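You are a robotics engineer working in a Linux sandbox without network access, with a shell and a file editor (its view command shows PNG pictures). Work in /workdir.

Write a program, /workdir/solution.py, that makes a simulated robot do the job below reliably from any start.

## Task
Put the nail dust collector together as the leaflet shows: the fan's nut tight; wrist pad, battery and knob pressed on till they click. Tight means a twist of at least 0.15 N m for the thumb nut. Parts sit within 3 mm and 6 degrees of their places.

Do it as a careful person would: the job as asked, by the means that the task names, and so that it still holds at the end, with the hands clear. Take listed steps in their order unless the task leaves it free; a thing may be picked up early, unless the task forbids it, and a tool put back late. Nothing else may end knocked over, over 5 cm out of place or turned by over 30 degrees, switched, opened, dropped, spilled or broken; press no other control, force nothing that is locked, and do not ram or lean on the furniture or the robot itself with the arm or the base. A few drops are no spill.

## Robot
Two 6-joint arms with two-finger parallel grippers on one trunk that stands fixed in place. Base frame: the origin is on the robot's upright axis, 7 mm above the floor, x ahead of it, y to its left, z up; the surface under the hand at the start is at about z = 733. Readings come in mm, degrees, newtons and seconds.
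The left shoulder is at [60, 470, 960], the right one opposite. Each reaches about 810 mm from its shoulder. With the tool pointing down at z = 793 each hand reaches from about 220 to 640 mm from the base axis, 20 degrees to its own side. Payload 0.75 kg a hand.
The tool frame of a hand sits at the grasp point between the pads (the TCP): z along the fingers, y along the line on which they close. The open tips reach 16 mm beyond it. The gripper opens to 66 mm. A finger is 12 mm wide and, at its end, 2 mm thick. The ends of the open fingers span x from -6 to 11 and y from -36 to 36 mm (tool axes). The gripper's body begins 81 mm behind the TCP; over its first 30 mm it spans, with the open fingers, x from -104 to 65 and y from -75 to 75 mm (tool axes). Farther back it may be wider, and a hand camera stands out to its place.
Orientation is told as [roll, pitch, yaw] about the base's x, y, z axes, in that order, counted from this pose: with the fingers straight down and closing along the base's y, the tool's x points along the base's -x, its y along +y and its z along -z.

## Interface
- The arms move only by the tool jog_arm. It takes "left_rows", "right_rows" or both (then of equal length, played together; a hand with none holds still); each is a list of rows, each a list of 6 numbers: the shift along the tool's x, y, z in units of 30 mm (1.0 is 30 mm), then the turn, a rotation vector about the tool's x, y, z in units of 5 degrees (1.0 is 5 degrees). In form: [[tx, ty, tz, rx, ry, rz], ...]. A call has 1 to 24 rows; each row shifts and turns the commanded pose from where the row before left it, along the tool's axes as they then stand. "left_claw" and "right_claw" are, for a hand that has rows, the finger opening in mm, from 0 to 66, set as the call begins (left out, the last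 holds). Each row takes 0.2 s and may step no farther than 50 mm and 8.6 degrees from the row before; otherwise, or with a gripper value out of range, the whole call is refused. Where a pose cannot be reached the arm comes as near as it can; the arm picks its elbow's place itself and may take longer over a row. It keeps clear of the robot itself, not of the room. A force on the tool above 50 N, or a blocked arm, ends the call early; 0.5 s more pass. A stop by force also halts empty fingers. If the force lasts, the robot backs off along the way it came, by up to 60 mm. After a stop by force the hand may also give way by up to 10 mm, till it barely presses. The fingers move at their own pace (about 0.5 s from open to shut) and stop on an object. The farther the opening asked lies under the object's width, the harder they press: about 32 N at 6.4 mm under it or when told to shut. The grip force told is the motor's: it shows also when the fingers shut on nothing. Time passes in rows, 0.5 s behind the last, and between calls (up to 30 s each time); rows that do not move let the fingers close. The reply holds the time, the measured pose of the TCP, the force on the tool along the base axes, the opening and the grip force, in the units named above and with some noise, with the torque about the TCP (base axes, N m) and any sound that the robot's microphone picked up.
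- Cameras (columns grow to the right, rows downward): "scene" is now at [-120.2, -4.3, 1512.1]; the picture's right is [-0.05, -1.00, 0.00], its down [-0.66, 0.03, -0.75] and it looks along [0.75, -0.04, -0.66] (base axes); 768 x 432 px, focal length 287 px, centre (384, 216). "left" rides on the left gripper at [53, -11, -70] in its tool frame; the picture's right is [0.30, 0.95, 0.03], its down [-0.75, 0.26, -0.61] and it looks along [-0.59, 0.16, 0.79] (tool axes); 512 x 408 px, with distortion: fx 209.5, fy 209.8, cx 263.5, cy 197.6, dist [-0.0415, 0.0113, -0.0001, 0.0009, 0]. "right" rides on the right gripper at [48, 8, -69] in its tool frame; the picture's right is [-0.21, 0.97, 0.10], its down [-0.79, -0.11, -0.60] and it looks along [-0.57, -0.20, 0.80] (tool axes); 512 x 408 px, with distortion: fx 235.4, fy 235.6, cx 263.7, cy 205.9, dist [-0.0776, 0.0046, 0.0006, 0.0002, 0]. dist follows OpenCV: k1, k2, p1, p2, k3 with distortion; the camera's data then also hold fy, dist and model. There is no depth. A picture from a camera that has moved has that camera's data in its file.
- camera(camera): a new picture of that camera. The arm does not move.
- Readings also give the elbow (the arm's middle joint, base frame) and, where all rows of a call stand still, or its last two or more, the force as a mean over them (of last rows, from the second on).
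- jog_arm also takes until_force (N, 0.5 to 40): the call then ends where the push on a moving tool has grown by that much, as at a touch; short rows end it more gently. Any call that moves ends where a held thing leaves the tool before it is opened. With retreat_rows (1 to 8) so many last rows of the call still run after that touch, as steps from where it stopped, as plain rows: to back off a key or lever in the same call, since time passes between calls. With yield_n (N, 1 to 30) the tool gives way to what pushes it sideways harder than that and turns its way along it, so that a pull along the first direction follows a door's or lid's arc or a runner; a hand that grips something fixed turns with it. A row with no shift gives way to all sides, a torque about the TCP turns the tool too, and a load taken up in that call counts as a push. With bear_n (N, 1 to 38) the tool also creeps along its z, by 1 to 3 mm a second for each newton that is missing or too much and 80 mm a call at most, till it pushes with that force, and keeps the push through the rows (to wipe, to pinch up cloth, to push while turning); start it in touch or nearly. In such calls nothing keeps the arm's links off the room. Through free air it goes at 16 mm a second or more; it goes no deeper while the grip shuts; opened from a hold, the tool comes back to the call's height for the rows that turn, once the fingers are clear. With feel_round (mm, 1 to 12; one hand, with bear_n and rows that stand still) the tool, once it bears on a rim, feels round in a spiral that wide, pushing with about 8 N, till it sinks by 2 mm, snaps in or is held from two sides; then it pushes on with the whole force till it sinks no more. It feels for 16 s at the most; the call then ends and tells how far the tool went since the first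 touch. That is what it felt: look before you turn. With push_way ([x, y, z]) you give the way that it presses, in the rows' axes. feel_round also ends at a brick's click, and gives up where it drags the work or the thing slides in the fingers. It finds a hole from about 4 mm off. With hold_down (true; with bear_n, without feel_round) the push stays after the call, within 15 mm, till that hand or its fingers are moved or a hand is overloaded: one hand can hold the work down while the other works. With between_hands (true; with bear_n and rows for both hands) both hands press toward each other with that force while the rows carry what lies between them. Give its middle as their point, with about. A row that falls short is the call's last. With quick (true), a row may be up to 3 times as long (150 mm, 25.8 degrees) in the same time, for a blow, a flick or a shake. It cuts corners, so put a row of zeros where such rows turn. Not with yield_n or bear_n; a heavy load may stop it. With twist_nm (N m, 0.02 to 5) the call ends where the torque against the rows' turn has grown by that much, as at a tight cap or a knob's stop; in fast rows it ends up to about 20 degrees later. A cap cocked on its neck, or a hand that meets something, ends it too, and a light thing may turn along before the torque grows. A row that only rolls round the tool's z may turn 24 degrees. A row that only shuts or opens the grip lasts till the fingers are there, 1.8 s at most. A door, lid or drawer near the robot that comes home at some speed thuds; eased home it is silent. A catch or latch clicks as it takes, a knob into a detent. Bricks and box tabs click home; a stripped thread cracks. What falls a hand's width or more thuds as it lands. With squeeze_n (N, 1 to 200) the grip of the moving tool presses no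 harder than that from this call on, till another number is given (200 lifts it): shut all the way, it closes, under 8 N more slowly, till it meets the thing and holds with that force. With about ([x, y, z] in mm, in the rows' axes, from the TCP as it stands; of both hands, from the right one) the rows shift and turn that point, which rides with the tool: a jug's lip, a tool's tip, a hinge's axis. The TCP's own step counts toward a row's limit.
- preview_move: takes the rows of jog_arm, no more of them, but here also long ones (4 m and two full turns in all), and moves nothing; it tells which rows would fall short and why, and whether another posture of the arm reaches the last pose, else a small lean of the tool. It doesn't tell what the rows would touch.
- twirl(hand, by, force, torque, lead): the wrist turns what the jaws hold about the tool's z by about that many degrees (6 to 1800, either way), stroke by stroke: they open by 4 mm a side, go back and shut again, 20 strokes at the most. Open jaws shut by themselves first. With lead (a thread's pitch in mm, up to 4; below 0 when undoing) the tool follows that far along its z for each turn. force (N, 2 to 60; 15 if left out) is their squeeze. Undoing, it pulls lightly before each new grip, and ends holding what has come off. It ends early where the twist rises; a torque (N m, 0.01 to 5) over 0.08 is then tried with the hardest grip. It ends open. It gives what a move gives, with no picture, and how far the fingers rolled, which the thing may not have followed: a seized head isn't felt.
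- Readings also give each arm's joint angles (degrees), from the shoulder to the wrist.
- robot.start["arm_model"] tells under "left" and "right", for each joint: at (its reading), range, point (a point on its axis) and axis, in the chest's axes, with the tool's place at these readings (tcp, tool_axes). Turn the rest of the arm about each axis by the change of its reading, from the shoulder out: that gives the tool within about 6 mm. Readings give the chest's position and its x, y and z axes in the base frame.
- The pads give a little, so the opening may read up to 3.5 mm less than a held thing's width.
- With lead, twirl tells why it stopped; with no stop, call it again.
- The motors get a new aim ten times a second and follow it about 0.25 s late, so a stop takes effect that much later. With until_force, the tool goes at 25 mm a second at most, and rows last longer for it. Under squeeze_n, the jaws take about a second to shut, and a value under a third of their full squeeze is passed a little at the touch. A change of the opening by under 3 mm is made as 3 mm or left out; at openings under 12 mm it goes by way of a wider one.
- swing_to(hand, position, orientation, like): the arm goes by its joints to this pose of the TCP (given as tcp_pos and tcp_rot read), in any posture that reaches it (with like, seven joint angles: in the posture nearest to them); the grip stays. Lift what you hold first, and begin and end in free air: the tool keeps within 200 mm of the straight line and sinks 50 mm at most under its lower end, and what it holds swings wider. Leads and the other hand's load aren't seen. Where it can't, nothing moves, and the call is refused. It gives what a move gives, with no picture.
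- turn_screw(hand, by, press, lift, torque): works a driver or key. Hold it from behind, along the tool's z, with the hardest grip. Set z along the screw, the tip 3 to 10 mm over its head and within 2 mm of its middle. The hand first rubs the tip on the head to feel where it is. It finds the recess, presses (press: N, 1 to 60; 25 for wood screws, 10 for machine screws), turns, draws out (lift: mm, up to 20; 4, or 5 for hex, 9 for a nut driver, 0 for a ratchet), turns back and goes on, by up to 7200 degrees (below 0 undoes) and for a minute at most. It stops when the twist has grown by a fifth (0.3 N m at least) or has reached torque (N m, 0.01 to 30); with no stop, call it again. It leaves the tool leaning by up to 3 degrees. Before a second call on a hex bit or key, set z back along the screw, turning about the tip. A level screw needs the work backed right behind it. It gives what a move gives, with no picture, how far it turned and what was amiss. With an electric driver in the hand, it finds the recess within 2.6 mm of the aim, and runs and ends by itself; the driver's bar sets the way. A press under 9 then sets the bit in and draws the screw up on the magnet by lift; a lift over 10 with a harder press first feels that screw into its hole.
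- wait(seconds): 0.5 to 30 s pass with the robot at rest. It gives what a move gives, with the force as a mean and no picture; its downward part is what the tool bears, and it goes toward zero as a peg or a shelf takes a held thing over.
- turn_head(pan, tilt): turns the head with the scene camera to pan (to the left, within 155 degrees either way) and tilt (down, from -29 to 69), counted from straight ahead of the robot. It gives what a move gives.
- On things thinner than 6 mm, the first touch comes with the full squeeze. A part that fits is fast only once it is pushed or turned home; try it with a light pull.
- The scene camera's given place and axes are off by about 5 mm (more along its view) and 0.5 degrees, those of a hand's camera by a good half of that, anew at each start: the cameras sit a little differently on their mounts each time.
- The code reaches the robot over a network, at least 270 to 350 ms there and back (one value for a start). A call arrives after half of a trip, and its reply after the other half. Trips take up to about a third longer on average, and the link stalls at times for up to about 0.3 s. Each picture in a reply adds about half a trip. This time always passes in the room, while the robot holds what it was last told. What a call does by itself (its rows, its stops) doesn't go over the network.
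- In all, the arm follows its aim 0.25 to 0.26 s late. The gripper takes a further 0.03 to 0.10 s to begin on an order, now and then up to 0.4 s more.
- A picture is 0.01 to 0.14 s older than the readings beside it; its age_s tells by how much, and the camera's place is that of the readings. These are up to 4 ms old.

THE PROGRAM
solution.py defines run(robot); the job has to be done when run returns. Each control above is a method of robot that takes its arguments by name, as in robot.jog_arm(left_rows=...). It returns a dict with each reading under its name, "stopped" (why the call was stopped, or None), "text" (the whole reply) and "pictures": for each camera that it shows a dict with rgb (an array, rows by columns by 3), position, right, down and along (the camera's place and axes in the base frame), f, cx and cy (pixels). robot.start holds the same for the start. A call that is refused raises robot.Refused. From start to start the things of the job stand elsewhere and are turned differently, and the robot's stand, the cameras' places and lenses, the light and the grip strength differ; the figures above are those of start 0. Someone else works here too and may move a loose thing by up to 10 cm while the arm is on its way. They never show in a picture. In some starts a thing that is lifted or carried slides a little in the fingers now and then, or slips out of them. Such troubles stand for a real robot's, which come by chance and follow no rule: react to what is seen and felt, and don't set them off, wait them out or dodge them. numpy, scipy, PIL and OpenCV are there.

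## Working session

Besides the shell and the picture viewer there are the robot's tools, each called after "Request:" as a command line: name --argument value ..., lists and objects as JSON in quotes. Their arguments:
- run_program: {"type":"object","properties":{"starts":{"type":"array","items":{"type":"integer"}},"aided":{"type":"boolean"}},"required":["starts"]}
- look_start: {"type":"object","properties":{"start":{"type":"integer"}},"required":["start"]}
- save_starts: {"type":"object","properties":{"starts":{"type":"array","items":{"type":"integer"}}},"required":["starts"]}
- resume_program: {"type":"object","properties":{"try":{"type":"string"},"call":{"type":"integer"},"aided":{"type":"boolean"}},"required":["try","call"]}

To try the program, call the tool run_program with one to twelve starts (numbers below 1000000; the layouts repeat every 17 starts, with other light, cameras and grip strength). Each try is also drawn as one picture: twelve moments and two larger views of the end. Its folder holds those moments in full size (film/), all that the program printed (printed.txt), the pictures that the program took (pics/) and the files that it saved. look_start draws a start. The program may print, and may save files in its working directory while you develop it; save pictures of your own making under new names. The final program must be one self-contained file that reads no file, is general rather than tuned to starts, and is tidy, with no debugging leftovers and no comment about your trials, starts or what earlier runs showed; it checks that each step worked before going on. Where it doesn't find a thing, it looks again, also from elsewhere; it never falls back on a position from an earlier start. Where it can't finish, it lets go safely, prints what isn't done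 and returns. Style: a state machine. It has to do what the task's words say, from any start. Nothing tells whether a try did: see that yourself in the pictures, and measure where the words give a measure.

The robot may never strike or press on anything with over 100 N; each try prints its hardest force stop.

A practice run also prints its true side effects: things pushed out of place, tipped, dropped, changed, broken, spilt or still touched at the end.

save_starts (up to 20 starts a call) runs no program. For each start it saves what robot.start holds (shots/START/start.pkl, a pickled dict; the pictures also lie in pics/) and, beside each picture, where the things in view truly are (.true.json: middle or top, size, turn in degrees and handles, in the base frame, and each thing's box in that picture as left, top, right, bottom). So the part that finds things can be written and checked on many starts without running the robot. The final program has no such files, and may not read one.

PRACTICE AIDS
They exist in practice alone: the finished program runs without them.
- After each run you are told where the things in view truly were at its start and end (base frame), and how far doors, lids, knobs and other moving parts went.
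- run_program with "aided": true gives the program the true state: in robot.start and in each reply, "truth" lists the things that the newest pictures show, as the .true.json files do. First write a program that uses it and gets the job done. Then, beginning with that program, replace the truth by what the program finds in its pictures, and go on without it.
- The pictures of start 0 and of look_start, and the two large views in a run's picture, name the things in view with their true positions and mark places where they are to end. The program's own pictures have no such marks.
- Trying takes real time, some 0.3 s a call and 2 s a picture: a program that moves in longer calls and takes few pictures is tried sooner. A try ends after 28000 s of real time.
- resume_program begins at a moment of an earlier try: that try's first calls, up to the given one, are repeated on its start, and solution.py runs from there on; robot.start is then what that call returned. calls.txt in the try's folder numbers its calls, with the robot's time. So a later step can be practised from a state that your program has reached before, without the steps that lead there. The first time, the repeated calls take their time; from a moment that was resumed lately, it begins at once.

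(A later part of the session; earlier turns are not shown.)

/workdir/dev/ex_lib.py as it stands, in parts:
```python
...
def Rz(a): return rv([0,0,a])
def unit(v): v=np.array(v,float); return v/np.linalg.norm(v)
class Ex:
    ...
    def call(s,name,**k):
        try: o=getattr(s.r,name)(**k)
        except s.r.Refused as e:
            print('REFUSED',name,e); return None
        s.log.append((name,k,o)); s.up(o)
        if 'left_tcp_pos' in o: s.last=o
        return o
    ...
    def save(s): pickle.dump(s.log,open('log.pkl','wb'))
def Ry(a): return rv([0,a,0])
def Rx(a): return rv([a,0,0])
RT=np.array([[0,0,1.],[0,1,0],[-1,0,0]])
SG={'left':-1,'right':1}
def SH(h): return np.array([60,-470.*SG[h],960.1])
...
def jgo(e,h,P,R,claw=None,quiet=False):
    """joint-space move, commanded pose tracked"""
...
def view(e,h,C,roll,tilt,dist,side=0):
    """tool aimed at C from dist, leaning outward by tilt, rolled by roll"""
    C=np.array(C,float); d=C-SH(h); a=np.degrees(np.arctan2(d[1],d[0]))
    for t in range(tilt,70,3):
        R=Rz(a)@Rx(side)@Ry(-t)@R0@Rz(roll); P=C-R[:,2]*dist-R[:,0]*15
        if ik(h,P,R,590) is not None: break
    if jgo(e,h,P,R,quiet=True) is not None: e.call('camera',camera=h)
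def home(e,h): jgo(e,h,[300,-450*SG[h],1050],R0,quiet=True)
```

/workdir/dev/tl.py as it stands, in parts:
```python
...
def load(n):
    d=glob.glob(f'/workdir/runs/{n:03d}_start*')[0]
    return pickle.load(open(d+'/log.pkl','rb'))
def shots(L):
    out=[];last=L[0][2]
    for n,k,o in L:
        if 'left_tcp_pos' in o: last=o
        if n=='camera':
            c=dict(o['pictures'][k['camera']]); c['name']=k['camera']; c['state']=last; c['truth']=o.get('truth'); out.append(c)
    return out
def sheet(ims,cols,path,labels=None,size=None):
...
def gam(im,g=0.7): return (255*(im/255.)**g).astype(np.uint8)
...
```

View /workdir/pics/a.png

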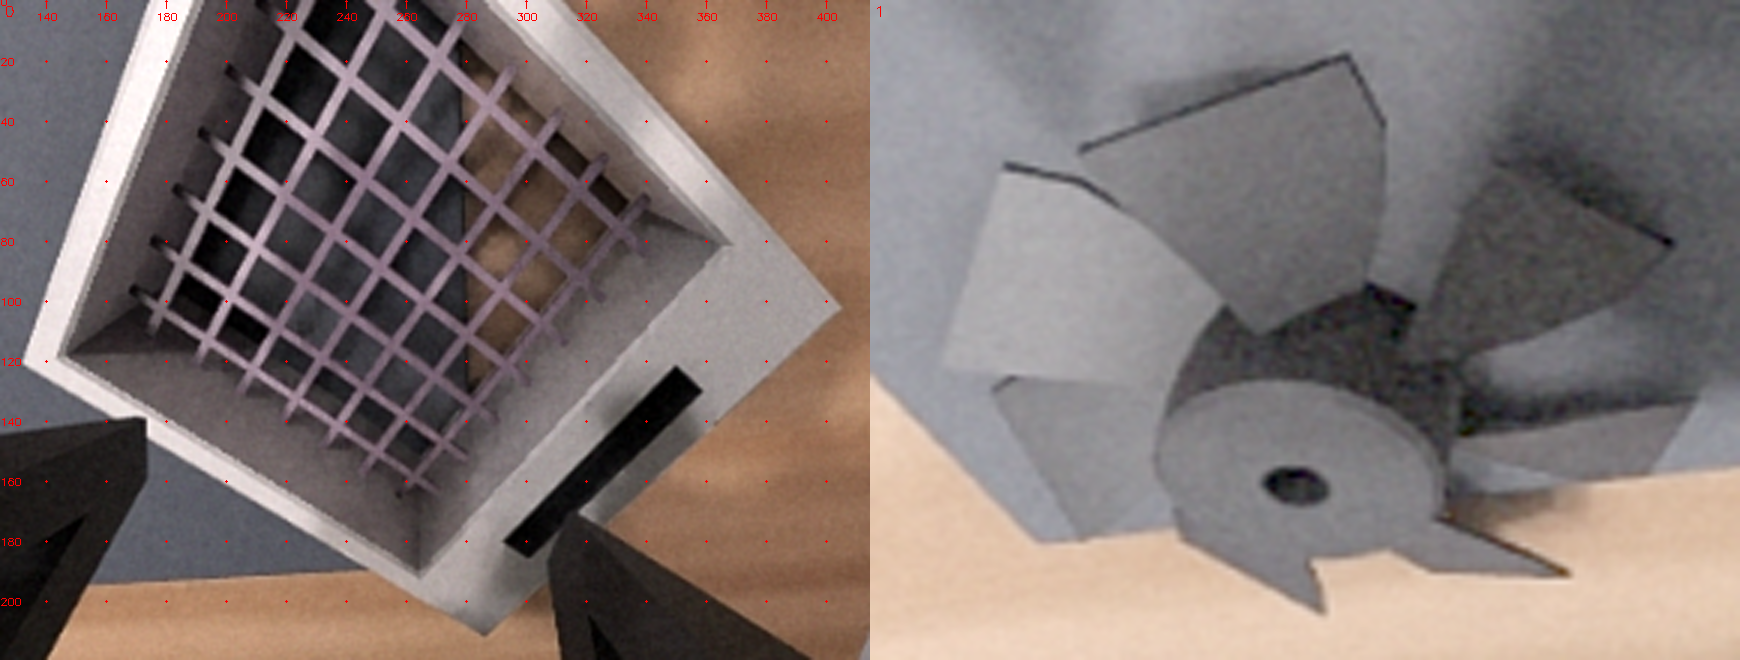

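```bash
cd /workdir/dev; cat > vis0.py <<'EOF'
from tl import *; from ex_lib import *
np.set_printoptions(precision=2,suppress=True,linewidth=170)
def pose(R=np.eye(3),p=(0,0,0)):
    T=np.eye(4); T[:3,:3]=R; T[:3,3]=p; return T
def inv(T): return pose(T[:3,:3].T,-T[:3,:3].T@T[:3,3])
def app(T,X): return np.asarray(X)@T[:3,:3].T+T[:3,3]
def rod(v): return cv2.Rodrigues(np.radians(np.asarray(v,float)))[0]
def lg(R): return Rot.from_matrix(R).as_rotvec(degrees=True)
def step(x): return pose(rod(x[3:6]),x[:3])
class View:
    def __init__(s,c):
        s.c=c; s.rgb=c['rgb']; s.f=np.array([c['f'],c.get('fy',c['f'])]); s.c0=np.array([c['cx'],c['cy']])
        s.k=np.array(c.get('dist',np.zeros(5)),float)
        U,_,V=np.linalg.svd(np.c_[c['right'],c['down'],c['along']]); s.T=pose(U@V,c['position'])
        s.img=cv2.GaussianBlur(s.rgb.astype(np.float32),(0,0),0.6)
        s.free=np.ones(s.rgb.shape[:2],bool)
    def proj(s,Y):
        z=np.maximum(Y[...,2],1e-3); x,y=Y[...,0]/z,Y[...,1]/z; k=s.k; r=np.minimum(x*x+y*y,3.5); d=1+r*(k[0]+r*(k[1]+r*k[4]))
        return np.stack([x*d+2*k[2]*x*y+k[3]*(r+2*x*x),y*d+k[2]*(r+2*y*y)+2*k[3]*x*y],-1)*s.f+s.c0
class Shape:
    def __init__(s,sp=4): s.rows=[]; s.boxes=[]; s.cyls=[]; s.sp=sp; s.tags=[]; s.tag=''
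    def add(s,P,T,pol=0,rad=0,n1=(0,0,0),n2=(0,0,0)):
        for p,t in zip(P,np.broadcast_to(T,np.shape(P))): s.rows.append(np.r_[p,t,pol,rad,n1,n2]); s.tags.append(s.tag)
    def line(s,a,b,n,trim=1.5,**k):
        a,b=np.array(a,float),np.array(b,float); t=unit(b-a); s.add(np.linspace(a+t*trim,b-t*trim,n),t,**k)
    def rect(s,cx,cy,a,b,z,n,trim=2,**k):
        c=[(cx-a,cy-b,z),(cx+a,cy-b,z),(cx+a,cy+b,z),(cx-a,cy+b,z)]
        for i in range(4): s.line(c[i],c[(i+1)%4],n[i%2],trim,**k)
    def circle(s,cx,cy,r,z,n,**k):
        a=np.arange(n)*2*np.pi/n; s.add(np.c_[cx+r*np.cos(a),cy+r*np.sin(a),z+0*a],np.c_[-np.sin(a),np.cos(a),0*a],**k)
    def flank(s,cx,cy,r,z0,z1,n):
        s.line((cx,cy,z0),(cx,cy,z1),n,1,rad=r); s.line((cx,cy,z1),(cx,cy,z0),n,1,rad=r)
    def rbox(s,lo,hi,r,n,bottom=True):
        lo,hi=np.array(lo,float)+r,np.array(hi,float)-r; E=np.eye(3)
        for i in range(3):
            j,k=(i+1)%3,(i+2)%3
            for sj in (-1,1):
                for sk in (-1,1):
                    if not bottom and ((j==2 and sj<0) or (k==2 and sk<0)): continue
                    a=lo.copy(); a[j]=hi[j] if sj>0 else lo[j]; a[k]=hi[k] if sk>0 else lo[k]; b=a.copy(); b[i]=hi[i]
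                    s.line(a,b,n[i],1,rad=r,n1=sj*E[j],n2=sk*E[k]); s.line(b,a,n[i],1,rad=r,n1=sj*E[j],n2=sk*E[k])
    def done(s):
        A=np.array(s.rows); s.P,s.Tn,s.pol,s.rad,s.n1,s.n2=A[:,:3],A[:,3:6],A[:,6],A[:,7],A[:,8:11],A[:,11:14]; s.tags=np.array(s.tags); return s
    def points(s,eye):
        v=eye-s.P; v-=s.Tn*(v*s.Tn).sum(1)[:,None]; d=np.linalg.norm(v,axis=1); v/=d[:,None]+1e-9
        c=np.minimum(s.rad/(d+1e-9),1); n=v*c[:,None]+np.cross(s.Tn,v)*np.sqrt(1-c*c)[:,None]
        return s.P+n*s.rad[:,None],((n*s.n1).sum(1)>=0)&((n*s.n2).sum(1)>=0)&(c<0.8)
    def hides(s,X,eye,m=0.4):
        D=eye-X; D=np.where(np.abs(D)<1e-6,1e-6,D); h=np.zeros(len(X),bool)
        for lo,hi in s.boxes:
            a,b=(np.array(lo)+m-X)/D,(np.array(hi)-m-X)/D
            h|=np.maximum(np.minimum(a,b).max(1),0)<np.minimum(np.maximum(a,b).min(1),1)
        for cx,cy,r,z0,z1 in s.cyls:
            a,b=(z0+m-X[:,2])/D[:,2],(z1-m-X[:,2])/D[:,2]; t0,t1=np.maximum(np.minimum(a,b),0),np.minimum(np.maximum(a,b),1)
            o=X[:,:2]-[cx,cy]; t=np.clip(-(o*D[:,:2]).sum(1)/(D[:,:2]**2).sum(1),t0,t1)
            h|=(t0<t1)&(np.linalg.norm(o+D[:,:2]*t[:,None],axis=1)<r-m)
        return h
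def match(v,sh,Tco,rng,others=()):
    eye=inv(Tco)[:3,3]; X,ok=sh.points(eye); ok&=~sh.hides(X,eye); Y=app(Tco,X)
    for so,To in others:
        Ti=inv(To); ok&=~so.hides(app(Ti,Y),Ti[:3,3])
    u=v.proj(Y); t=v.proj(app(Tco,X+0.5*sh.Tn))-u; H,W=v.free.shape
    ok&=(Y[:,2]>20)&(u[:,0]>3)&(u[:,0]<W-4)&(u[:,1]>3)&(u[:,1]<H-4)
    I=np.flatnonzero(ok); I=I[v.free[u[I,1].astype(int),u[I,0].astype(int)]]
    if len(I)==0: return I,np.zeros((0,2)),np.zeros((0,2)),np.zeros(0),np.zeros((0,2))
    u=u[I]; t=t[I]/np.linalg.norm(t[I],axis=1)[:,None]; n=np.c_[-t[:,1],t[:,0]]
    d=np.arange(-rng-1,rng+1.01,0.5)
    G=(u[:,None]+n[:,None]*d[None,:,None])
    prof=sum(cv2.remap(v.img,(G+t[:,None]*a).astype(np.float32),None,cv2.INTER_CUBIC,borderMode=cv2.BORDER_REPLICATE) for a in (-1.2,0,1.2))/3
    g=prof[:,2:]-prof[:,:-2]; m=np.sqrt((g*g).mean(2)); m[g.sum(2)*sh.pol[I,None]<0]=0; d=d[1:-1]
    peak=(m[:,1:-1]>=m[:,:-2])&(m[:,1:-1]>m[:,2:]); sc=np.where(peak,np.sqrt(m[:,1:-1])*np.exp(-0.5*(d[1:-1]/(0.8*rng))**2),0)
    j=sc.argmax(1)+1; r=np.arange(len(I)); a,b,c=m[r,j-1],m[r,j],m[r,j+1]
    off=d[j]+0.25*np.clip((a-c)/np.minimum(a-2*b+c,-1e-6),-1,1); w=np.clip((b-2)/8,0,1)*(sc.max(1)>0)
    return I,u+n*off[:,None],n,w,u
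def resid(v,sh,Tco,M):
    I,q,n,w,_=M; X,_=sh.points(inv(Tco)[:3,3]); return ((v.proj(app(Tco,X[I]))-q)*n).sum(1)
def fit(v,objs,Twc,ranges=(10,8,6,4,3,2,2),prior=None):
    """objs: list of (shape,Two); refine the camera pose"""
    for rng in ranges:
        Tcw=inv(Twc); O=[(sh,Tcw@T) for sh,T in objs]
        Ms=[match(v,sh,T,rng,O[:i]+O[i+1:]) for i,(sh,T) in enumerate(O)]; w0=np.concatenate([M[3] for M in Ms])
        if len(w0)<20: return Twc,0,0,np.zeros((6,6))
        def f(T): Ti=inv(T); return np.concatenate([resid(v,sh,Ti@To,M) for (sh,To),M in zip(objs,Ms)])
        for it in range(3):
            r=f(Twc); J=np.stack([(f(Twc@step(e*0.01))-r)/0.01 for e in np.eye(6)],1)
            w=w0/(1+(r/(0.22*rng))**2)**(1 if it==0 else 2); H=J.T@(J*w[:,None])
            Twc=Twc@step(-np.linalg.solve(H+np.diag([.02]*3+[.2]*3)*rng,J.T@(w*r)))
    r=f(Twc); return Twc,len(r),((np.abs(r)<0.8)&(w0>0.1)).mean(),H
def draw(v,objs,Twc,z=2,rng=2):
    im=cv2.resize(gam(v.rgb),None,fx=z,fy=z,interpolation=cv2.INTER_CUBIC); Tcw=inv(Twc); O=[(sh,Tcw@T) for sh,T in objs]
    for i,(sh,T) in enumerate(O):
        I,q,n,w,u=match(v,sh,T,rng,O[:i]+O[i+1:])
        for a,b,ww in zip(u,q,w): cv2.circle(im,tuple((((a+.5)*z-.5)*16).astype(int)),16,(0,220,0) if ww>.1 and np.linalg.norm(a-b)<.8 else (255,0,0),-1,cv2.LINE_AA,4)
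    return im
class G(dict):
    __getattr__=dict.__getitem__
def m_base(g):
    s=Shape()
    s.tag='rimtop'; s.rect(g.cx,g.cy,g.a,g.a,g.zr,(22,22),pol=1)
    s.tag='rimfoot'; s.rect(g.cx,g.cy,g.a2,g.a2,g.zp,(22,22),pol=1)
    s=Shape()
    s.tag='rim'; s.rbox((g.cx-g.a,g.cy-g.a,g.zp),(g.cx+g.a,g.cy+g.a,g.zr),0.1,(22,22,2))
    for r in s.rows: r[6]=1
    s.tag='well'; s.rect(g.wx,g.wy,g.wa,g.wb,g.zc,(12,8),pol=1)
    s.tag='disc'; s.circle(g.cx,g.cy,g.rd,g.zd,30,pol=-1)
    s.tag='tip'; s.circle(g.cx,g.cy,g.rs,g.zs,10)
    s.tag='shaft'; s.flank(g.cx,g.cy,g.rs2,g.zd+3,g.zs-2,6)
    s.tag='pin'; s.circle(g.kx,g.ky,g.rk,g.zk,8); s.flank(g.kx,g.ky,g.rk2,g.zc,g.zk,3)
    s.tag='console'; s.rbox((g.x0,-g.y1,g.zp-g.rc),(g.x1,g.y1,g.zc),g.rc,(14,28,3),False)
    s.tag='plate'; s.rbox((-g.L,-g.W,g.z0),(g.L,g.W,g.zp),g.rp,(36,28,2))
    s.boxes=[((g.x0+.5,-g.y1+.5,0),(g.x1-.5,g.y1-.5,g.zc-.5)),((-103,-78,1),(103,78,g.zp-.5)),((g.cx-g.a,g.cy-g.a,5),(g.cx+g.a,g.cy+g.a,g.zp))]
    s.cyls=[(g.cx,g.cy,g.rs,20,g.zs)]
    return s.done()
def m_duct(g):
    s=Shape()
    s.tag='outer'; s.rect(0,0,g.a,g.b,g.h,(26,30))
    s.tag='foot'; s.rect(0,0,g.a,g.b,g.z0,(14,16))
    s.tag='post'
    for x in (-1,1):
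        for y in (-1,1): s.line((x*g.a,y*g.b,0),(x*g.a,y*g.b,g.h),12)
    s.tag='mouth'; s.rect(0,g.cy,g.m,g.m,g.zm,(22,22),pol=1)
    s.tag='slot'; s.rect(0,g.sy,g.sa,g.sb,g.h,(16,3),1.5,pol=1)
    s.tag='grid'
    for i in range(-3,4):
        for j in range(-3,3):
            for e in (-1,1):
                s.add([(i*g.gp+e*g.gw,g.cy+(j+.5)*g.gp,g.zg)],(0,e,0),pol=-1); s.add([((j+.5)*g.gp,g.cy+i*g.gp+e*g.gw,g.zg)],(-e,0,0),pol=-1)
    m=g.m+.5
    s.boxes=[((-g.a,-g.b,0),(-m,g.b,g.h)),((m,-g.b,0),(g.a,g.b,g.h)),((-g.a,g.cy+m,0),(g.a,g.b,g.h)),((-g.a,-g.b,0),(g.a,g.cy-m,g.h))]
    return s.done()
def m_filter(g):
    s=Shape()
    s.tag='outer'; s.rect(0,0,g.a,g.a,g.h,(22,22))
    s.tag='foot'; s.rect(0,0,g.a,g.a,g.z0,(12,12))
    s.tag='inner'
    for e in (-1,1): s.rect(0,e*(g.i+g.bar)/2,g.i,(g.i-g.bar)/2,g.h,(20,9),pol=1)
    s.boxes=[((-g.a,-g.a,0),(g.a,g.a,g.h))]
    return s.done()
def m_grille(g):
    s=Shape()
    s.tag='outer'; s.rect(0,0,g.a,g.a,g.h,(22,22))
    s.tag='slots'
    for i in range(12):
        for e in (-1,1): s.rect((i-5.5)*g.p,e*g.sy,g.sa,g.sb,g.h,(1,3),g.sa,pol=1)
    s.tag='handle'; s.rect(0,0,g.ha,g.hb,g.hz,(8,2),1.5)
    s.boxes=[((-g.a,-g.a,0),(g.a,g.a,g.h)),((-g.ha,-g.hb,0),(g.ha,g.hb,g.hz))]
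    return s.done()
def m_cyl(g):
    s=Shape()
    s.tag='top'; s.circle(0,0,g.r,g.h,32); s.tag='foot'; s.circle(0,0,g.r,g.z0,24); s.tag='flank'; s.flank(0,0,g.r,1,g.h,4)
    if 'b' in g: s.tag='bore'; s.circle(0,0,g.b,g.h,12,pol=1)
    s.cyls=[(0,0,g.r,0,g.h)]
    return s.done()
def m_rbox(g):
    s=Shape(); s.rbox((-g.a,-g.b,g.z0),(g.a,g.b,g.h),g.r,(20,5,4) if g.a>40 else (10,5,16)); k=0.3*g.r
    s.boxes=[((-g.a+k,-g.b+k,g.z0+k),(g.a-k,g.b-k,g.h-k))]
    return s.done()
GEO={'base':(m_base,G(cx=-39.3,cy=11.5,a=51.8,a2=51.8,zr=24.2,wx=66.1,wy=35.1,wa=20.6,wb=12.9,zc=39.2,x0=30,x1=100.2,y1=71.6,zp=19.7,zd=22,kx=65.7,ky=-35.7,zk=48.5,rd=19,rs=3,rs2=3,zs=53.5,rk=2.5,rk2=2.5,rc=2,L=104,W=79,z0=0,rp=2)),
'duct':(m_duct,G(a=60.7,b=72.2,h=77.2,z0=0,cy=11.5,m=53.5,zm=77,sy=-58,sa=32,sb=4.5,gp=14.5,gw=1.2,zg=42)),
'teal':(m_filter,G(a=52,h=15.4,z0=0,i=48,bar=4)),'yellow':(m_filter,G(a=52,h=15.4,z0=0,i=48,bar=4)),
'grille':(m_grille,G(a=52,h=2.5,p=7.8,sy=27,sa=2,sb=17,ha=17,hb=3.5,hz=15.4)),
'nut':(m_cyl,G(r=13.3,h=12.5,z0=0,b=3.5)),'knob':(m_cyl,G(r=13.3,h=17.4,z0=0)),'rotor':(m_cyl,G(r=16,h=19.2,z0=0,b=3.7)),
'pad':(m_rbox,G(a=57.8,b=13.5,z0=11,h=32,r=5)),'battery':(m_rbox,G(a=19.2,b=11.6,z0=0,h=67.3,r=3))}
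HEIGHT=dict(base=53.5,duct=77.2,teal=15.4,yellow=15.4,grille=15.4,nut=12.5,knob=17.4,rotor=19.2,pad=32,battery=67.3)
def key(name):
    if 'board' in name: return None
    for k in GEO:
        if k in name.split(): return k
def truth_poses(things,sc):
    """poses in units of the nominal model (world / scale)"""
    out={}
    for t in things:
        k=key(t['name'])
        if k:
            R=Rz(t['yaw'])@(Rx(-90) if t['tilt']>60 else np.eye(3))
            out[k]=pose(R,np.array(t['centre'])/sc-R[:,2]*HEIGHT[k]/2)
    return out
def finger_free(S):
    m=np.percentile(np.stack([cv2.blur(s['rgb'].max(2),(3,3)) for s in S]),70,axis=0)<80
    m=cv2.morphologyEx(m.astype(np.uint8),cv2.MORPH_OPEN,np.ones((5,5))); m[:120]=0
    return cv2.dilate(m,np.ones((9,9)))==0
EOF
cat > ba1.py <<'EOF'
from vis0 import *
S=shots(load(3)); sc=200.7/208
things={t['name']:t for s in S for t in s['truth']}; TP=truth_poses(things.values(),sc)
SHP={k:f(g) for k,(f,g) in GEO.items()}
free={h:finger_free([s for s in S if s['name']==h]) for h in SG}
objs=[(SHP[k],TP[k]) for k in ('base','duct','teal','yellow','nut','knob','pad','rotor')]
out={};ims=[]
for i,s in enumerate(S):
    if s['name']=='scene': continue
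    v=View(s); v.free=free[s['name']]; T=v.T.copy(); T[:3,3]/=sc
    best=None
    for d in [(0,0),(2,0),(-2,0),(0,2),(0,-2)]:
        r=fit(v,objs,T@step([0,0,0,d[0],d[1],0]))
        if best is None or r[2]>best[2]: best=r
        if best[2]>0.7: break
    E=inv(T)@best[0]; out[i]=best
    print(i,best[1],round(best[2],2),end=' | ')
    ims.append(draw(v,objs,best[0])[:560])
pickle.dump(out,open('cams3.pkl','wb'))
I=[2,4,12,14,20,30,35,40,52]
sheet([ims[i] for i in I],3,'a.png',I,(680,372))
EOF
time python3 ba1.py
```

```text
Traceback (most recent call last):
  File "/workdir/dev/ba1.py", line 3, in <module>
    things={t['name']:t for s in S for t in s['truth']}; TP=truth_poses(things.values(),sc)
                                                            ~~~~~~~~~~~^^^^^^^^^^^^^^^^^^^^
  File "/workdir/dev/vis0.py", line 175, in truth_poses
    R=Rz(t['yaw'])@(Rx(-90) if t['tilt']>60 else np.eye(3))
         ~^^^^^^^
KeyError: 'yaw'

real	0m0.312s
user	0m0.441s
sys	0m0.060s
```

View /workdir/pics/a.png

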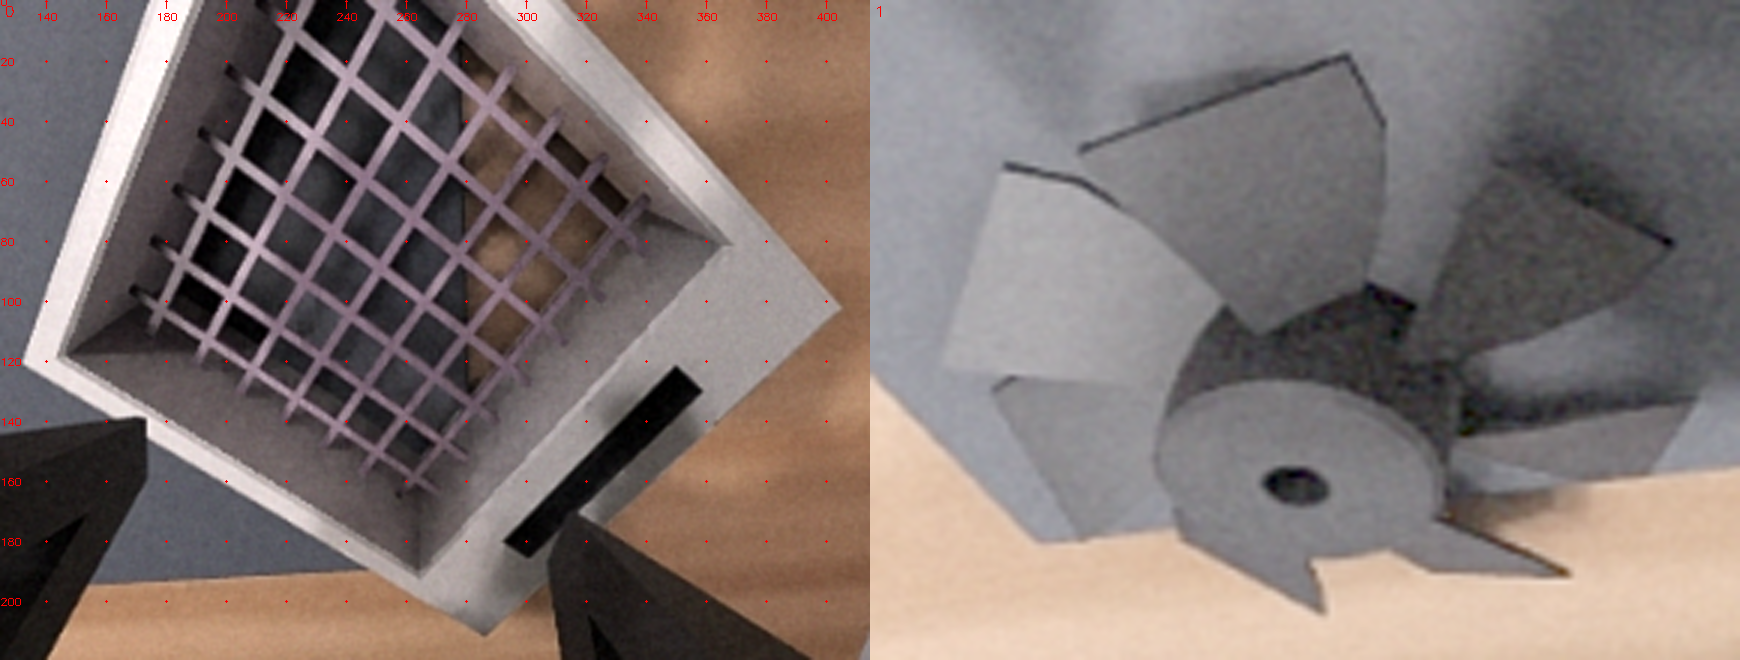

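```bash
cd /workdir/dev; python3 -c "
from tl import *
S=shots(load(3))
print({str(t) for s in S for t in s['truth'] if 'yaw' not in t})"; sed -i "s/        if k:$/        if k and 'yaw' in t:/" vis0.py; sed -i "s/for t in s\['truth'\]}/for t in s['truth'] if 'yaw' in t}/" ba1.py; time python3 ba1.py
```

```text
{"{'name': 'teal towel', 'centre': [765.0, 373.0, 774.0], 'corners': [[735.0, 499.0, 747.0], [746.0, 295.0, 752.0], [872.0, 294.0, 747.0], [750.0, 496.0, 747.0]], 'top_z': 842.0, 'own_corners': [[735.0, 499.0, 747.0], [779.0, 362.0, 747.0], [872.0, 294.0, 747.0], [738.0, 434.0, 811.0]], 'lies_open': 0.17}", "{'name': 'purple t-shirt', 'centre': [879.0, -479.0, 789.0], 'corners': [[766.0, -416.0, 759.0], [807.0, -610.0, 754.0], [972.0, -565.0, 773.0], [945.0, -391.0, 816.0]], 'top_z': 874.0, 'own_corners': [[764.0, -482.0, 757.0], [891.0, -459.0, 751.0], [790.0, -590.0, 755.0], [795.0, -414.0, 751.0]], 'lies_open': 0.13, 'neck': [1003.0, -486.0, 759.0]}"}
1 673 0.65 | 2 716 0.7 | 3 771 0.37 | 4 313 0.41 | 5 548 0.66 | 6 721 0.75 | 7 67 0.79 | 8 64 0.66 | 9 320 0.62 | 10 177 0.73 | 11 77 0.88 | 12 64 0.8 | 13 355 0.87 | 14 428 0.75 | 15 850 0.52 | 16 501 0.73 | 17 379 0.86 | 18 397 0.93 | 19 275 0.77 | 20 123 0.33 | 21 94 0.48 | 22 115 0.7 | 23 489 0.72 | 24 267 0.64 | 25 101 0.39 | 26 28 0.5 | 27 300 0.47 | 28 639 0.75 | 29 579 0.69 | 30 495 0.65 | 31 547 0.71 | 32 386 0.68 | 33 492 0.7 | 34 606 0.7 | 35 415 0.7 | 36 442 0.84 | 37 279 0.71 | 38 480 0.68 | 39 652 0.9 | 40 263 0.79 | 41 217 0.91 | 42 342 0.82 | 43 487 0.77 | 44 359 0.84 | 45 86 0.92 | 46 108 0.91 | 47 271 0.73 | 48 489 0.74 | 49 105 0.65 | 50 105 0.79 | 51 68 0.84 | 52 105 0.8 | 53 305 0.73 | 54 569 0.72 | 55 226 0.78 | 56 111 0.85 | 57 52 0.77 | 58 53 0.79 | 59 70 0.84 | 60 419 0.75 | 61 65 0.85 |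 62 53 0.77 | 
real	0m35.033s
user	0m34.950s
sys	0m0.174s
```

View /workdir/pics/a.png

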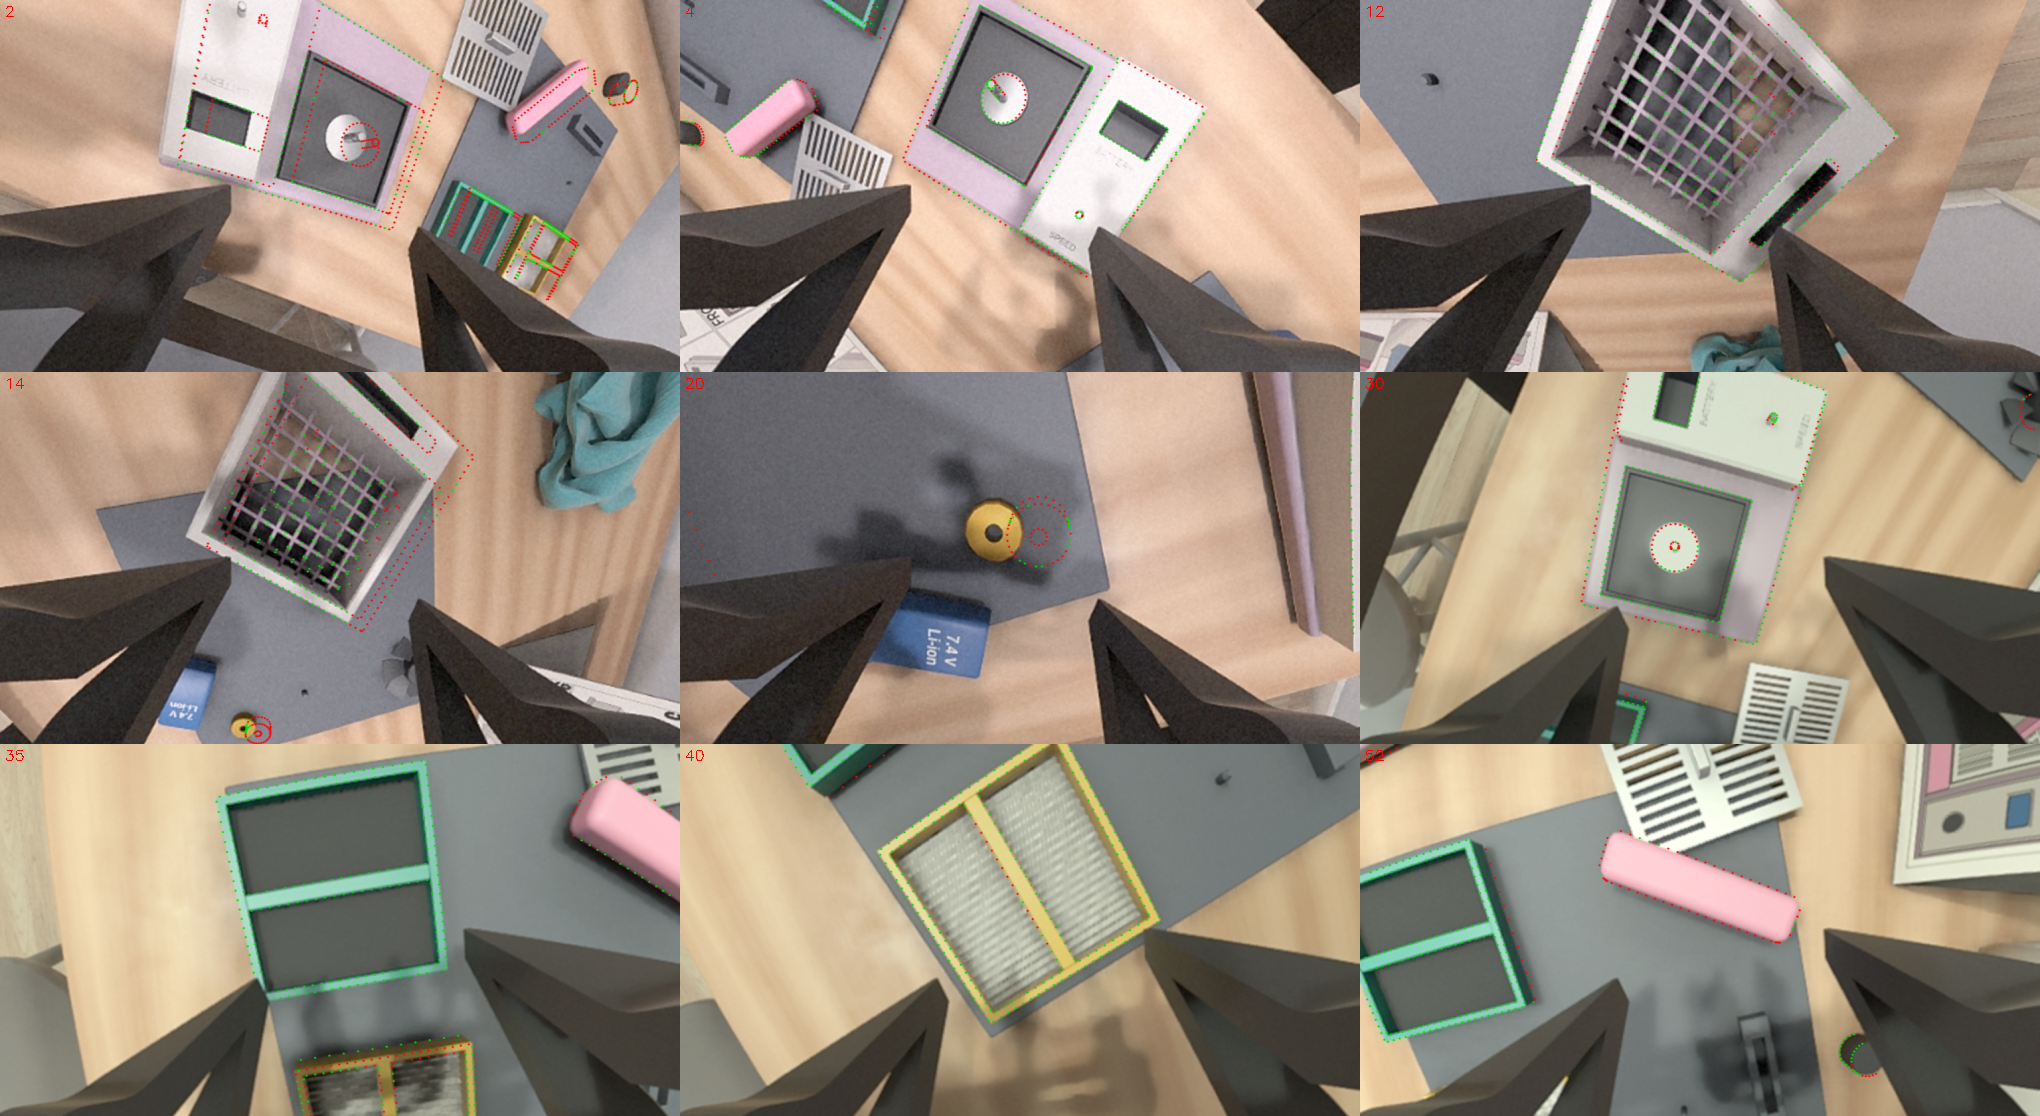

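```bash
cd /workdir/dev; cat > ba2.py <<'EOF'
from vis0 import *
import scipy.sparse as sp
def chain(h,q):
    s=SG[h]; A=[];P=[]
    p=SH(h); R=np.eye(3); A.append(s*R[:,2]); P.append(p); R=Rz(s*q[0]); A.append(R[:,1]); P.append(p)
    R=R@Ry(q[1]); p=p+R@[59.55,0,300]; A.append(R[:,1]); P.append(p)
    R=R@Ry(q[3]-90); p=p+R@[300,0,0]; A.append(s*R[:,0]); P.append(p)
    R=R@Rx(s*q[4]); A.append(R[:,1]); P.append(p); R=R@Ry(q[5]); A.append(s*R[:,0]); P.append(p); R=R@Rx(s*q[6])
    return np.array(A),np.array(P),pose(R@RT,p+R@[199.8,0,0])
def grav(h,q):
    A,P,T=chain(h,q)
    ms=[(1,0.7,(P[1]+P[2])/2),(2,0.6,(P[2]+P[3])/2),(5,0.7,app(T,[5,0,-120]))]
    return np.array([sum(m*9.81e-3*A[j]@np.cross(c-P[j],[0,0,-1]) for l,m,c in ms if l>=j) for j in range(6)])
def jac(h,q,Tc):
    A,P,T=chain(h,q); R=Tc[:3,:3]
    return np.vstack([(np.radians(np.cross(A,Tc[:3,3]-P))@R).T,(A@R).T])
def design(s,v):
    h=s['name']; q=s['state'][h+'_joint angles']; J=jac(h,q,v.T)
    return np.hstack([J,J[:,1:5]*grav(h,q)[1:5],np.eye(6)])
SIG=np.array([1,1,1,2,2,2,.3,.3,1,1,3,3,4,.4,.4,.4])
def kinfit(data):
    x=np.zeros(len(SIG)); w=np.ones(len(data))
    for it in range(10):
        H=np.diag(1/SIG**2); b=np.zeros(len(SIG))
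        for (D,e,W),ww in zip(data,w): H+=ww*D.T@W@D; b+=ww*D.T@W@e
        x=np.linalg.solve(H,b); w=np.array([1/(1+(D@x-e)@W@(D@x-e)/8) for D,e,W in data])
    return x,w
def err(v,T,sc):
    T=T.copy(); T[:3,3]*=sc; E=inv(v.T)@T; return np.r_[E[:3,3],lg(E[:3,:3])]
def soft(H,a=1,b=.4): return np.linalg.inv(np.linalg.inv(H+1e-6*np.eye(6))*4+np.diag([a*a]*3+[b*b]*3))
def bundle(sets,free,iters,rngs,verbose=True):
    """sets: list of dict(views={i:View},cams={i:T},TP={k:T},TP0={k:T})"""
    idx={};n=0
    for k,names in free.items():
        for a in names: idx[k,a]=n; n+=1
    for si,S in enumerate(sets):
        for k in S['TP']: idx['o',si,k]=n; n+=6
        for i in S['cams']: idx['c',si,i]=n; n+=6
    G0={k:dict(GEO[k][1]) for k in free}
    for rng in rngs:
        SHP={k:f(g) for k,(f,g) in GEO.items()}
        DS={(k,a):GEO[k][0](G({**GEO[k][1],a:GEO[k][1][a]+.01})) for k in free for a in free[k]}
        H=np.zeros((n,n)); b=np.zeros(n); st={}
        for si,S in enumerate(sets):
            for i,Tc in S['cams'].items():
                v=S['views'][i]; Ti=inv(Tc); O={k:(SHP[k],Ti@T) for k,T in S['TP'].items()}
                for k,(sh,T) in O.items():
                    if T[2,3]<20 or np.linalg.norm(T[:3,3])>450: continue
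                    M=match(v,sh,T,rng,[o for kk,o in O.items() if kk!=k])
                    if len(M[0])<10: continue
                    r=resid(v,sh,T,M); cols=[];I=[]
                    for j,e in enumerate(np.eye(6)):
                        cols.append(resid(v,sh,T@step(e*.01),M)); I.append(idx['o',si,k]+j)
                        cols.append(resid(v,sh,inv(step(e*.01))@T,M)); I.append(idx['c',si,i]+j)
                    for a in free.get(k,()): cols.append(resid(v,DS[k,a],T,M)); I.append(idx[k,a])
                    J=(np.stack(cols,1)-r[:,None])/.01; near=min(1,(170/np.linalg.norm(T[:3,3]))**4); w=M[3]/(1+(r/(0.3*rng))**2)**2*near
                    H[np.ix_(I,I)]+=J.T@(J*w[:,None]); b[I]+=J.T@(w*r)
                    if near>.3:
                        for t in set(sh.tags[M[0]]): m=sh.tags[M[0]]==t; st.setdefault((k,str(t)),[]).extend((np.abs(r[m])<.6)&(M[3][m]>.1))
                j=idx['c',si,i]; H[j:j+6,j:j+6]+=np.eye(6)*.01
            for k,T in S['TP'].items():
                j=idx['o',si,k]; E=inv(S['TP0'][k])@T; e=np.r_[E[:3,3],lg(E[:3,:3])]
                W=np.array([1,1,1,100,100,1.])*2 if k not in S.get('tilted',()) else np.ones(6)*.01
                H[j:j+6,j:j+6]+=np.diag(W); b[j:j+6]+=W*e
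        for k in free:
            for a in free[k]: j=idx[k,a]; H[j,j]+=.3; b[j]+=.3*(GEO[k][1][a]-G0[k][a])
        x=-np.linalg.solve(H,b)
        for k in free:
            for a in free[k]: GEO[k][1][a]+=x[idx[k,a]]
        for si,S in enumerate(sets):
            for k in S['TP']: j=idx['o',si,k]; S['TP'][k]=S['TP'][k]@step(x[j:j+6])
            S['H']={}
            for i in S['cams']: j=idx['c',si,i]; S['cams'][i]=S['cams'][i]@step(x[j:j+6]); S['H'][i]=H[j:j+6,j:j+6]
    if verbose:
        print({k[0]+'.'+k[1]:round(float(np.mean(v)),2) for k,v in sorted(st.items())})
        for k in free: print(k,', '.join(f'{a}={v:.1f}' for a,v in GEO[k][1].items()))
if __name__=='__main__':
    S=shots(load(3)); sc=200.7/208; out=pickle.load(open('cams3.pkl','rb'))
    things={t['name']:t for s in S for t in s['truth'] if 'yaw' in t}; TP=truth_poses(things.values(),sc)
    free={h:finger_free([s for s in S if s['name']==h]) for h in SG}
    V={i:View(S[i]) for i in out}
    for i in V: V[i].free=free[S[i]['name']]
    SHP={k:f(g) for k,(f,g) in GEO.items()}
    objs=[(SHP[k],TP[k]) for k in ('base','duct','teal','yellow','nut','knob','pad','rotor','battery')]
    cams={}
    for h in SG:
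        I=[i for i in out if S[i]['name']==h and out[i][2]>.6 and out[i][1]>300]
        x,w=kinfit([(design(S[i],V[i]),err(V[i],out[i][0],sc),soft(out[i][3])) for i in I]); print(h,x,w)
        for i in out:
            if S[i]['name']==h:
                T=V[i].T@step(design(S[i],V[i])@x); T[:3,3]/=sc; r=fit(V[i],objs,T,(6,4,3,2)); cams[i]=r[0]; print(i,round(r[2],2),end='|')
    # tilt of the grille
    v=V[47]; r=max((fit(v,[(SHP['grille'],TP['grille']@step([0,0,0,a,b,0]))],cams[47],(4,3,2))+(a,b) for a in(-4,0,4) for b in (-4,0,4)),key=lambda r:r[2])
    TP['grille']=cams[47]@inv(r[0])@TP['grille']@step([0,0,0,r[4],r[5],0])
    D=dict(views=V,cams=cams,TP=dict(TP),TP0=dict(TP),tilted=('grille','battery'))
    fix=dict(base='L zs a2',duct='h',teal='h',yellow='h',grille='hz',nut='h',knob='h',rotor='h',pad='h',battery='z0')
    bundle([D],{k:[a for a in GEO[k][1] if a not in fix[k].split()] for k in GEO},0,(4,4,3,3,3,2,2,2,2,2))
    D.pop('views'); pickle.dump((D,{k:dict(g) for k,(f,g) in GEO.items()}),open('ba3.pkl','wb'))
    SHP={k:f(g) for k,(f,g) in GEO.items()}; objs=[(SHP[k],D['TP'][k]) for k in SHP]
    I=[3,13,26,45,36,53]
    sheet([draw(V[i],objs,D['cams'][i],3)[:620,300:1250] for i in I],3,'a.png',I,(650,424))
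EOF
time python3 ba2.py
```

```text
left [ 0.58 -1.28  0.81 -0.26 -2.21  1.08  0.07  0.13  0.26 -0.46  2.6   0.75 -3.55 -0.12  0.27  0.11] [0.76 0.79 0.14 0.76 0.68 0.5  0.39 0.77 0.6  0.61 0.72 0.72]
1 0.66|2 0.7|3 0.69|4 0.74|5 0.61|6 0.73|7 0.29|8 0.54|9 0.64|10 0.79|11 0.31|12 0.81|13 0.86|14 0.64|15 0.74|16 0.73|17 0.86|18 0.93|19 0.69|20 0.57|21 0.42|22 0.66|23 0.74|24 0.64|25 0.6|26 0.38|27 0.58|28 0.72|right [-0.47 -1.32  0.85  1.87 -1.25 -0.17  0.06  0.06  0.45  0.07  0.22  1.31  3.72  0.28 -0.18 -0.15] [0.35 0.71 0.77 0.75 0.71 0.77 0.65 0.86 0.85 0.93 0.51 0.6  0.69 0.69 0.76 0.82 0.45]
29 0.63|30 0.68|31 0.72|32 0.72|33 0.69|34 0.69|35 0.74|36 0.84|37 0.74|38 0.66|39 0.9|40 0.77|41 0.63|42 0.81|43 0.79|44 0.89|45 0.92|46 0.92|47 0.73|48 0.75|49 0.78|50 0.8|51 0.87|52 0.82|53 0.78|54 0.73|55 0.79|56 0.85|57 0.46|58 0.6|59 0.79|60 0.76|61 0.53|62 0.77|{'battery.': 0.69, 'grille.handle': 0.51, 'grille.outer': 0.99, 'grille.slots': 0.99, 'knob.flank': 0.75, 'knob.foot': 0.8, 'knob.top': 0.67, 'nut.bore': 0.77, 'nut.flank': 0.6, 'nut.foot': 0.4, 'nut.top': 0.75, 'pad.': 0.85, 'rotor.bore': 0.65, 'rotor.flank': 0.8, 'rotor.foot': 0.17, 'rotor.top': 0.79, 'teal.foot': 0.92, 'teal.inner': 1.0, 'teal.outer': 1.0, 'yellow.foot': 0.86, 'yellow.inner': 0.85, 'yellow.outer': 0.94}
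base cx=-38.5, cy=11.6, a=51.9, a2=51.8, zr=23.2, wx=65.6, wy=34.7, wa=20.4, wb=12.7, zc=40.5, x0=29.9, x1=100.2, y1=72.4, zp=17.5, zd=21.9, kx=65.6, ky=-35.0, zk=49.5, rd=19.8, rs=2.8, rs2=3.8, zs=53.5, rk=2.8, rk2=2.8, rc=3.1, L=104.0, W=78.0, z0=-2.0, rp=2.6
duct a=60.8, b=72.1, h=77.2, z0=1.4, cy=11.3, m=52.8, zm=77.0, sy=-57.9, sa=31.0, sb=4.9, gp=14.5, gw=1.3, zg=44.1
teal a=52.2, h=15.4, z0=1.9, i=48.0, bar=3.7
yellow a=52.3, h=15.4, z0=1.7, i=48.1, bar=3.6
grille a=52.1, h=4.4, p=7.7, sy=27.0, sa=1.9, sb=18.1, ha=17.3, hb=3.1, hz=15.4
nut r=12.5, h=12.5, z0=-0.5, b=3.9
knob r=13.4, h=17.4, z0=1.7
rotor r=16.3, h=19.2, z0=0.1, b=4.1
pad a=57.6, b=13.3, z0=11.0, h=32.0, r=6.0
battery a=18.9, b=11.5, z0=0.0, h=68.1, r=2.3
real	0m24.438s
user	0m24.391s
sys	0m0.240s
```

View /workdir/pics/a.png

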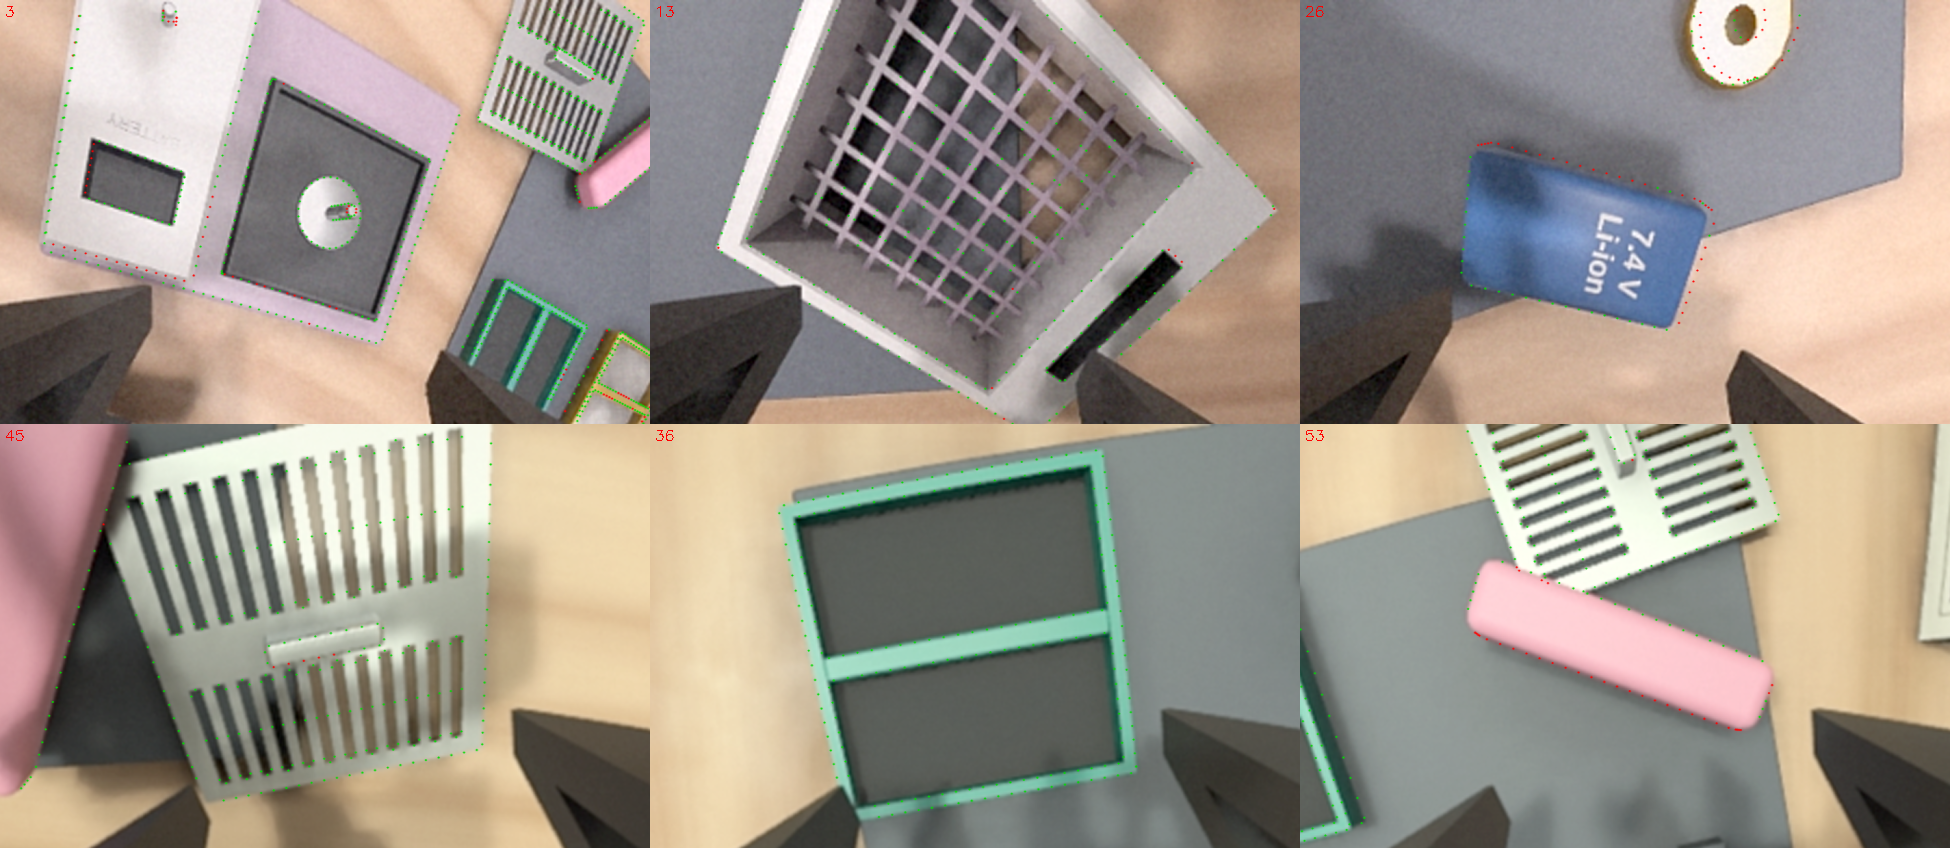

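```bash
cd /workdir/dev; cat > ex3.py <<'EOF'
def run(robot):
    e=Ex(robot); rs=np.random.RandomState(1)
    for h in SG: home(e,h)
    e.call('camera',camera='scene')
    T=dict(e.truth)
    for h in SG:
        names=['dust collector base']*14+[n for n in T if any(k in n for k in('fan duct','grille','carbon','pleated')) and T[n]['centre'][1]*SG[h]<0]*(12 if h=='left' else 4)
        for n in sorted(names):
            t=T[n]; C=np.array(t['centre']); C[2]=t['foot_top_z'][1]+15
            if 'base' in n: C[:2]+=rs.uniform(-30,30,2)
            view(e,h,C,rs.uniform(-165,165),int(rs.uniform(-15,30)),rs.uniform(25,70),rs.uniform(-20,20))
        n=names[-1]; t=T[n]; C=np.array(t['centre']); C[2]=t['foot_top_z'][1]+15
        view(e,h,C,20,0,60,0); P,R=e.cmd[h]
        for ax in range(3):
            for k,d in enumerate([2,4,6,9,12,16,14,12,10,8,6,4,2,0,-3,-6,-3,0]):
                o=jgo(e,h,P+np.eye(3)[ax]*d*(1+(ax==2)),R,quiet=True); o['small']=1
                if k in (5,15): e.call('camera',camera=h)
        home(e,h)
    print([o['stopped'] for _,_,o in e.log if o['stopped']])
    e.save()
EOF
cat ex_lib.py ex3.py > ../solution.py
```

```text
(no output)
```

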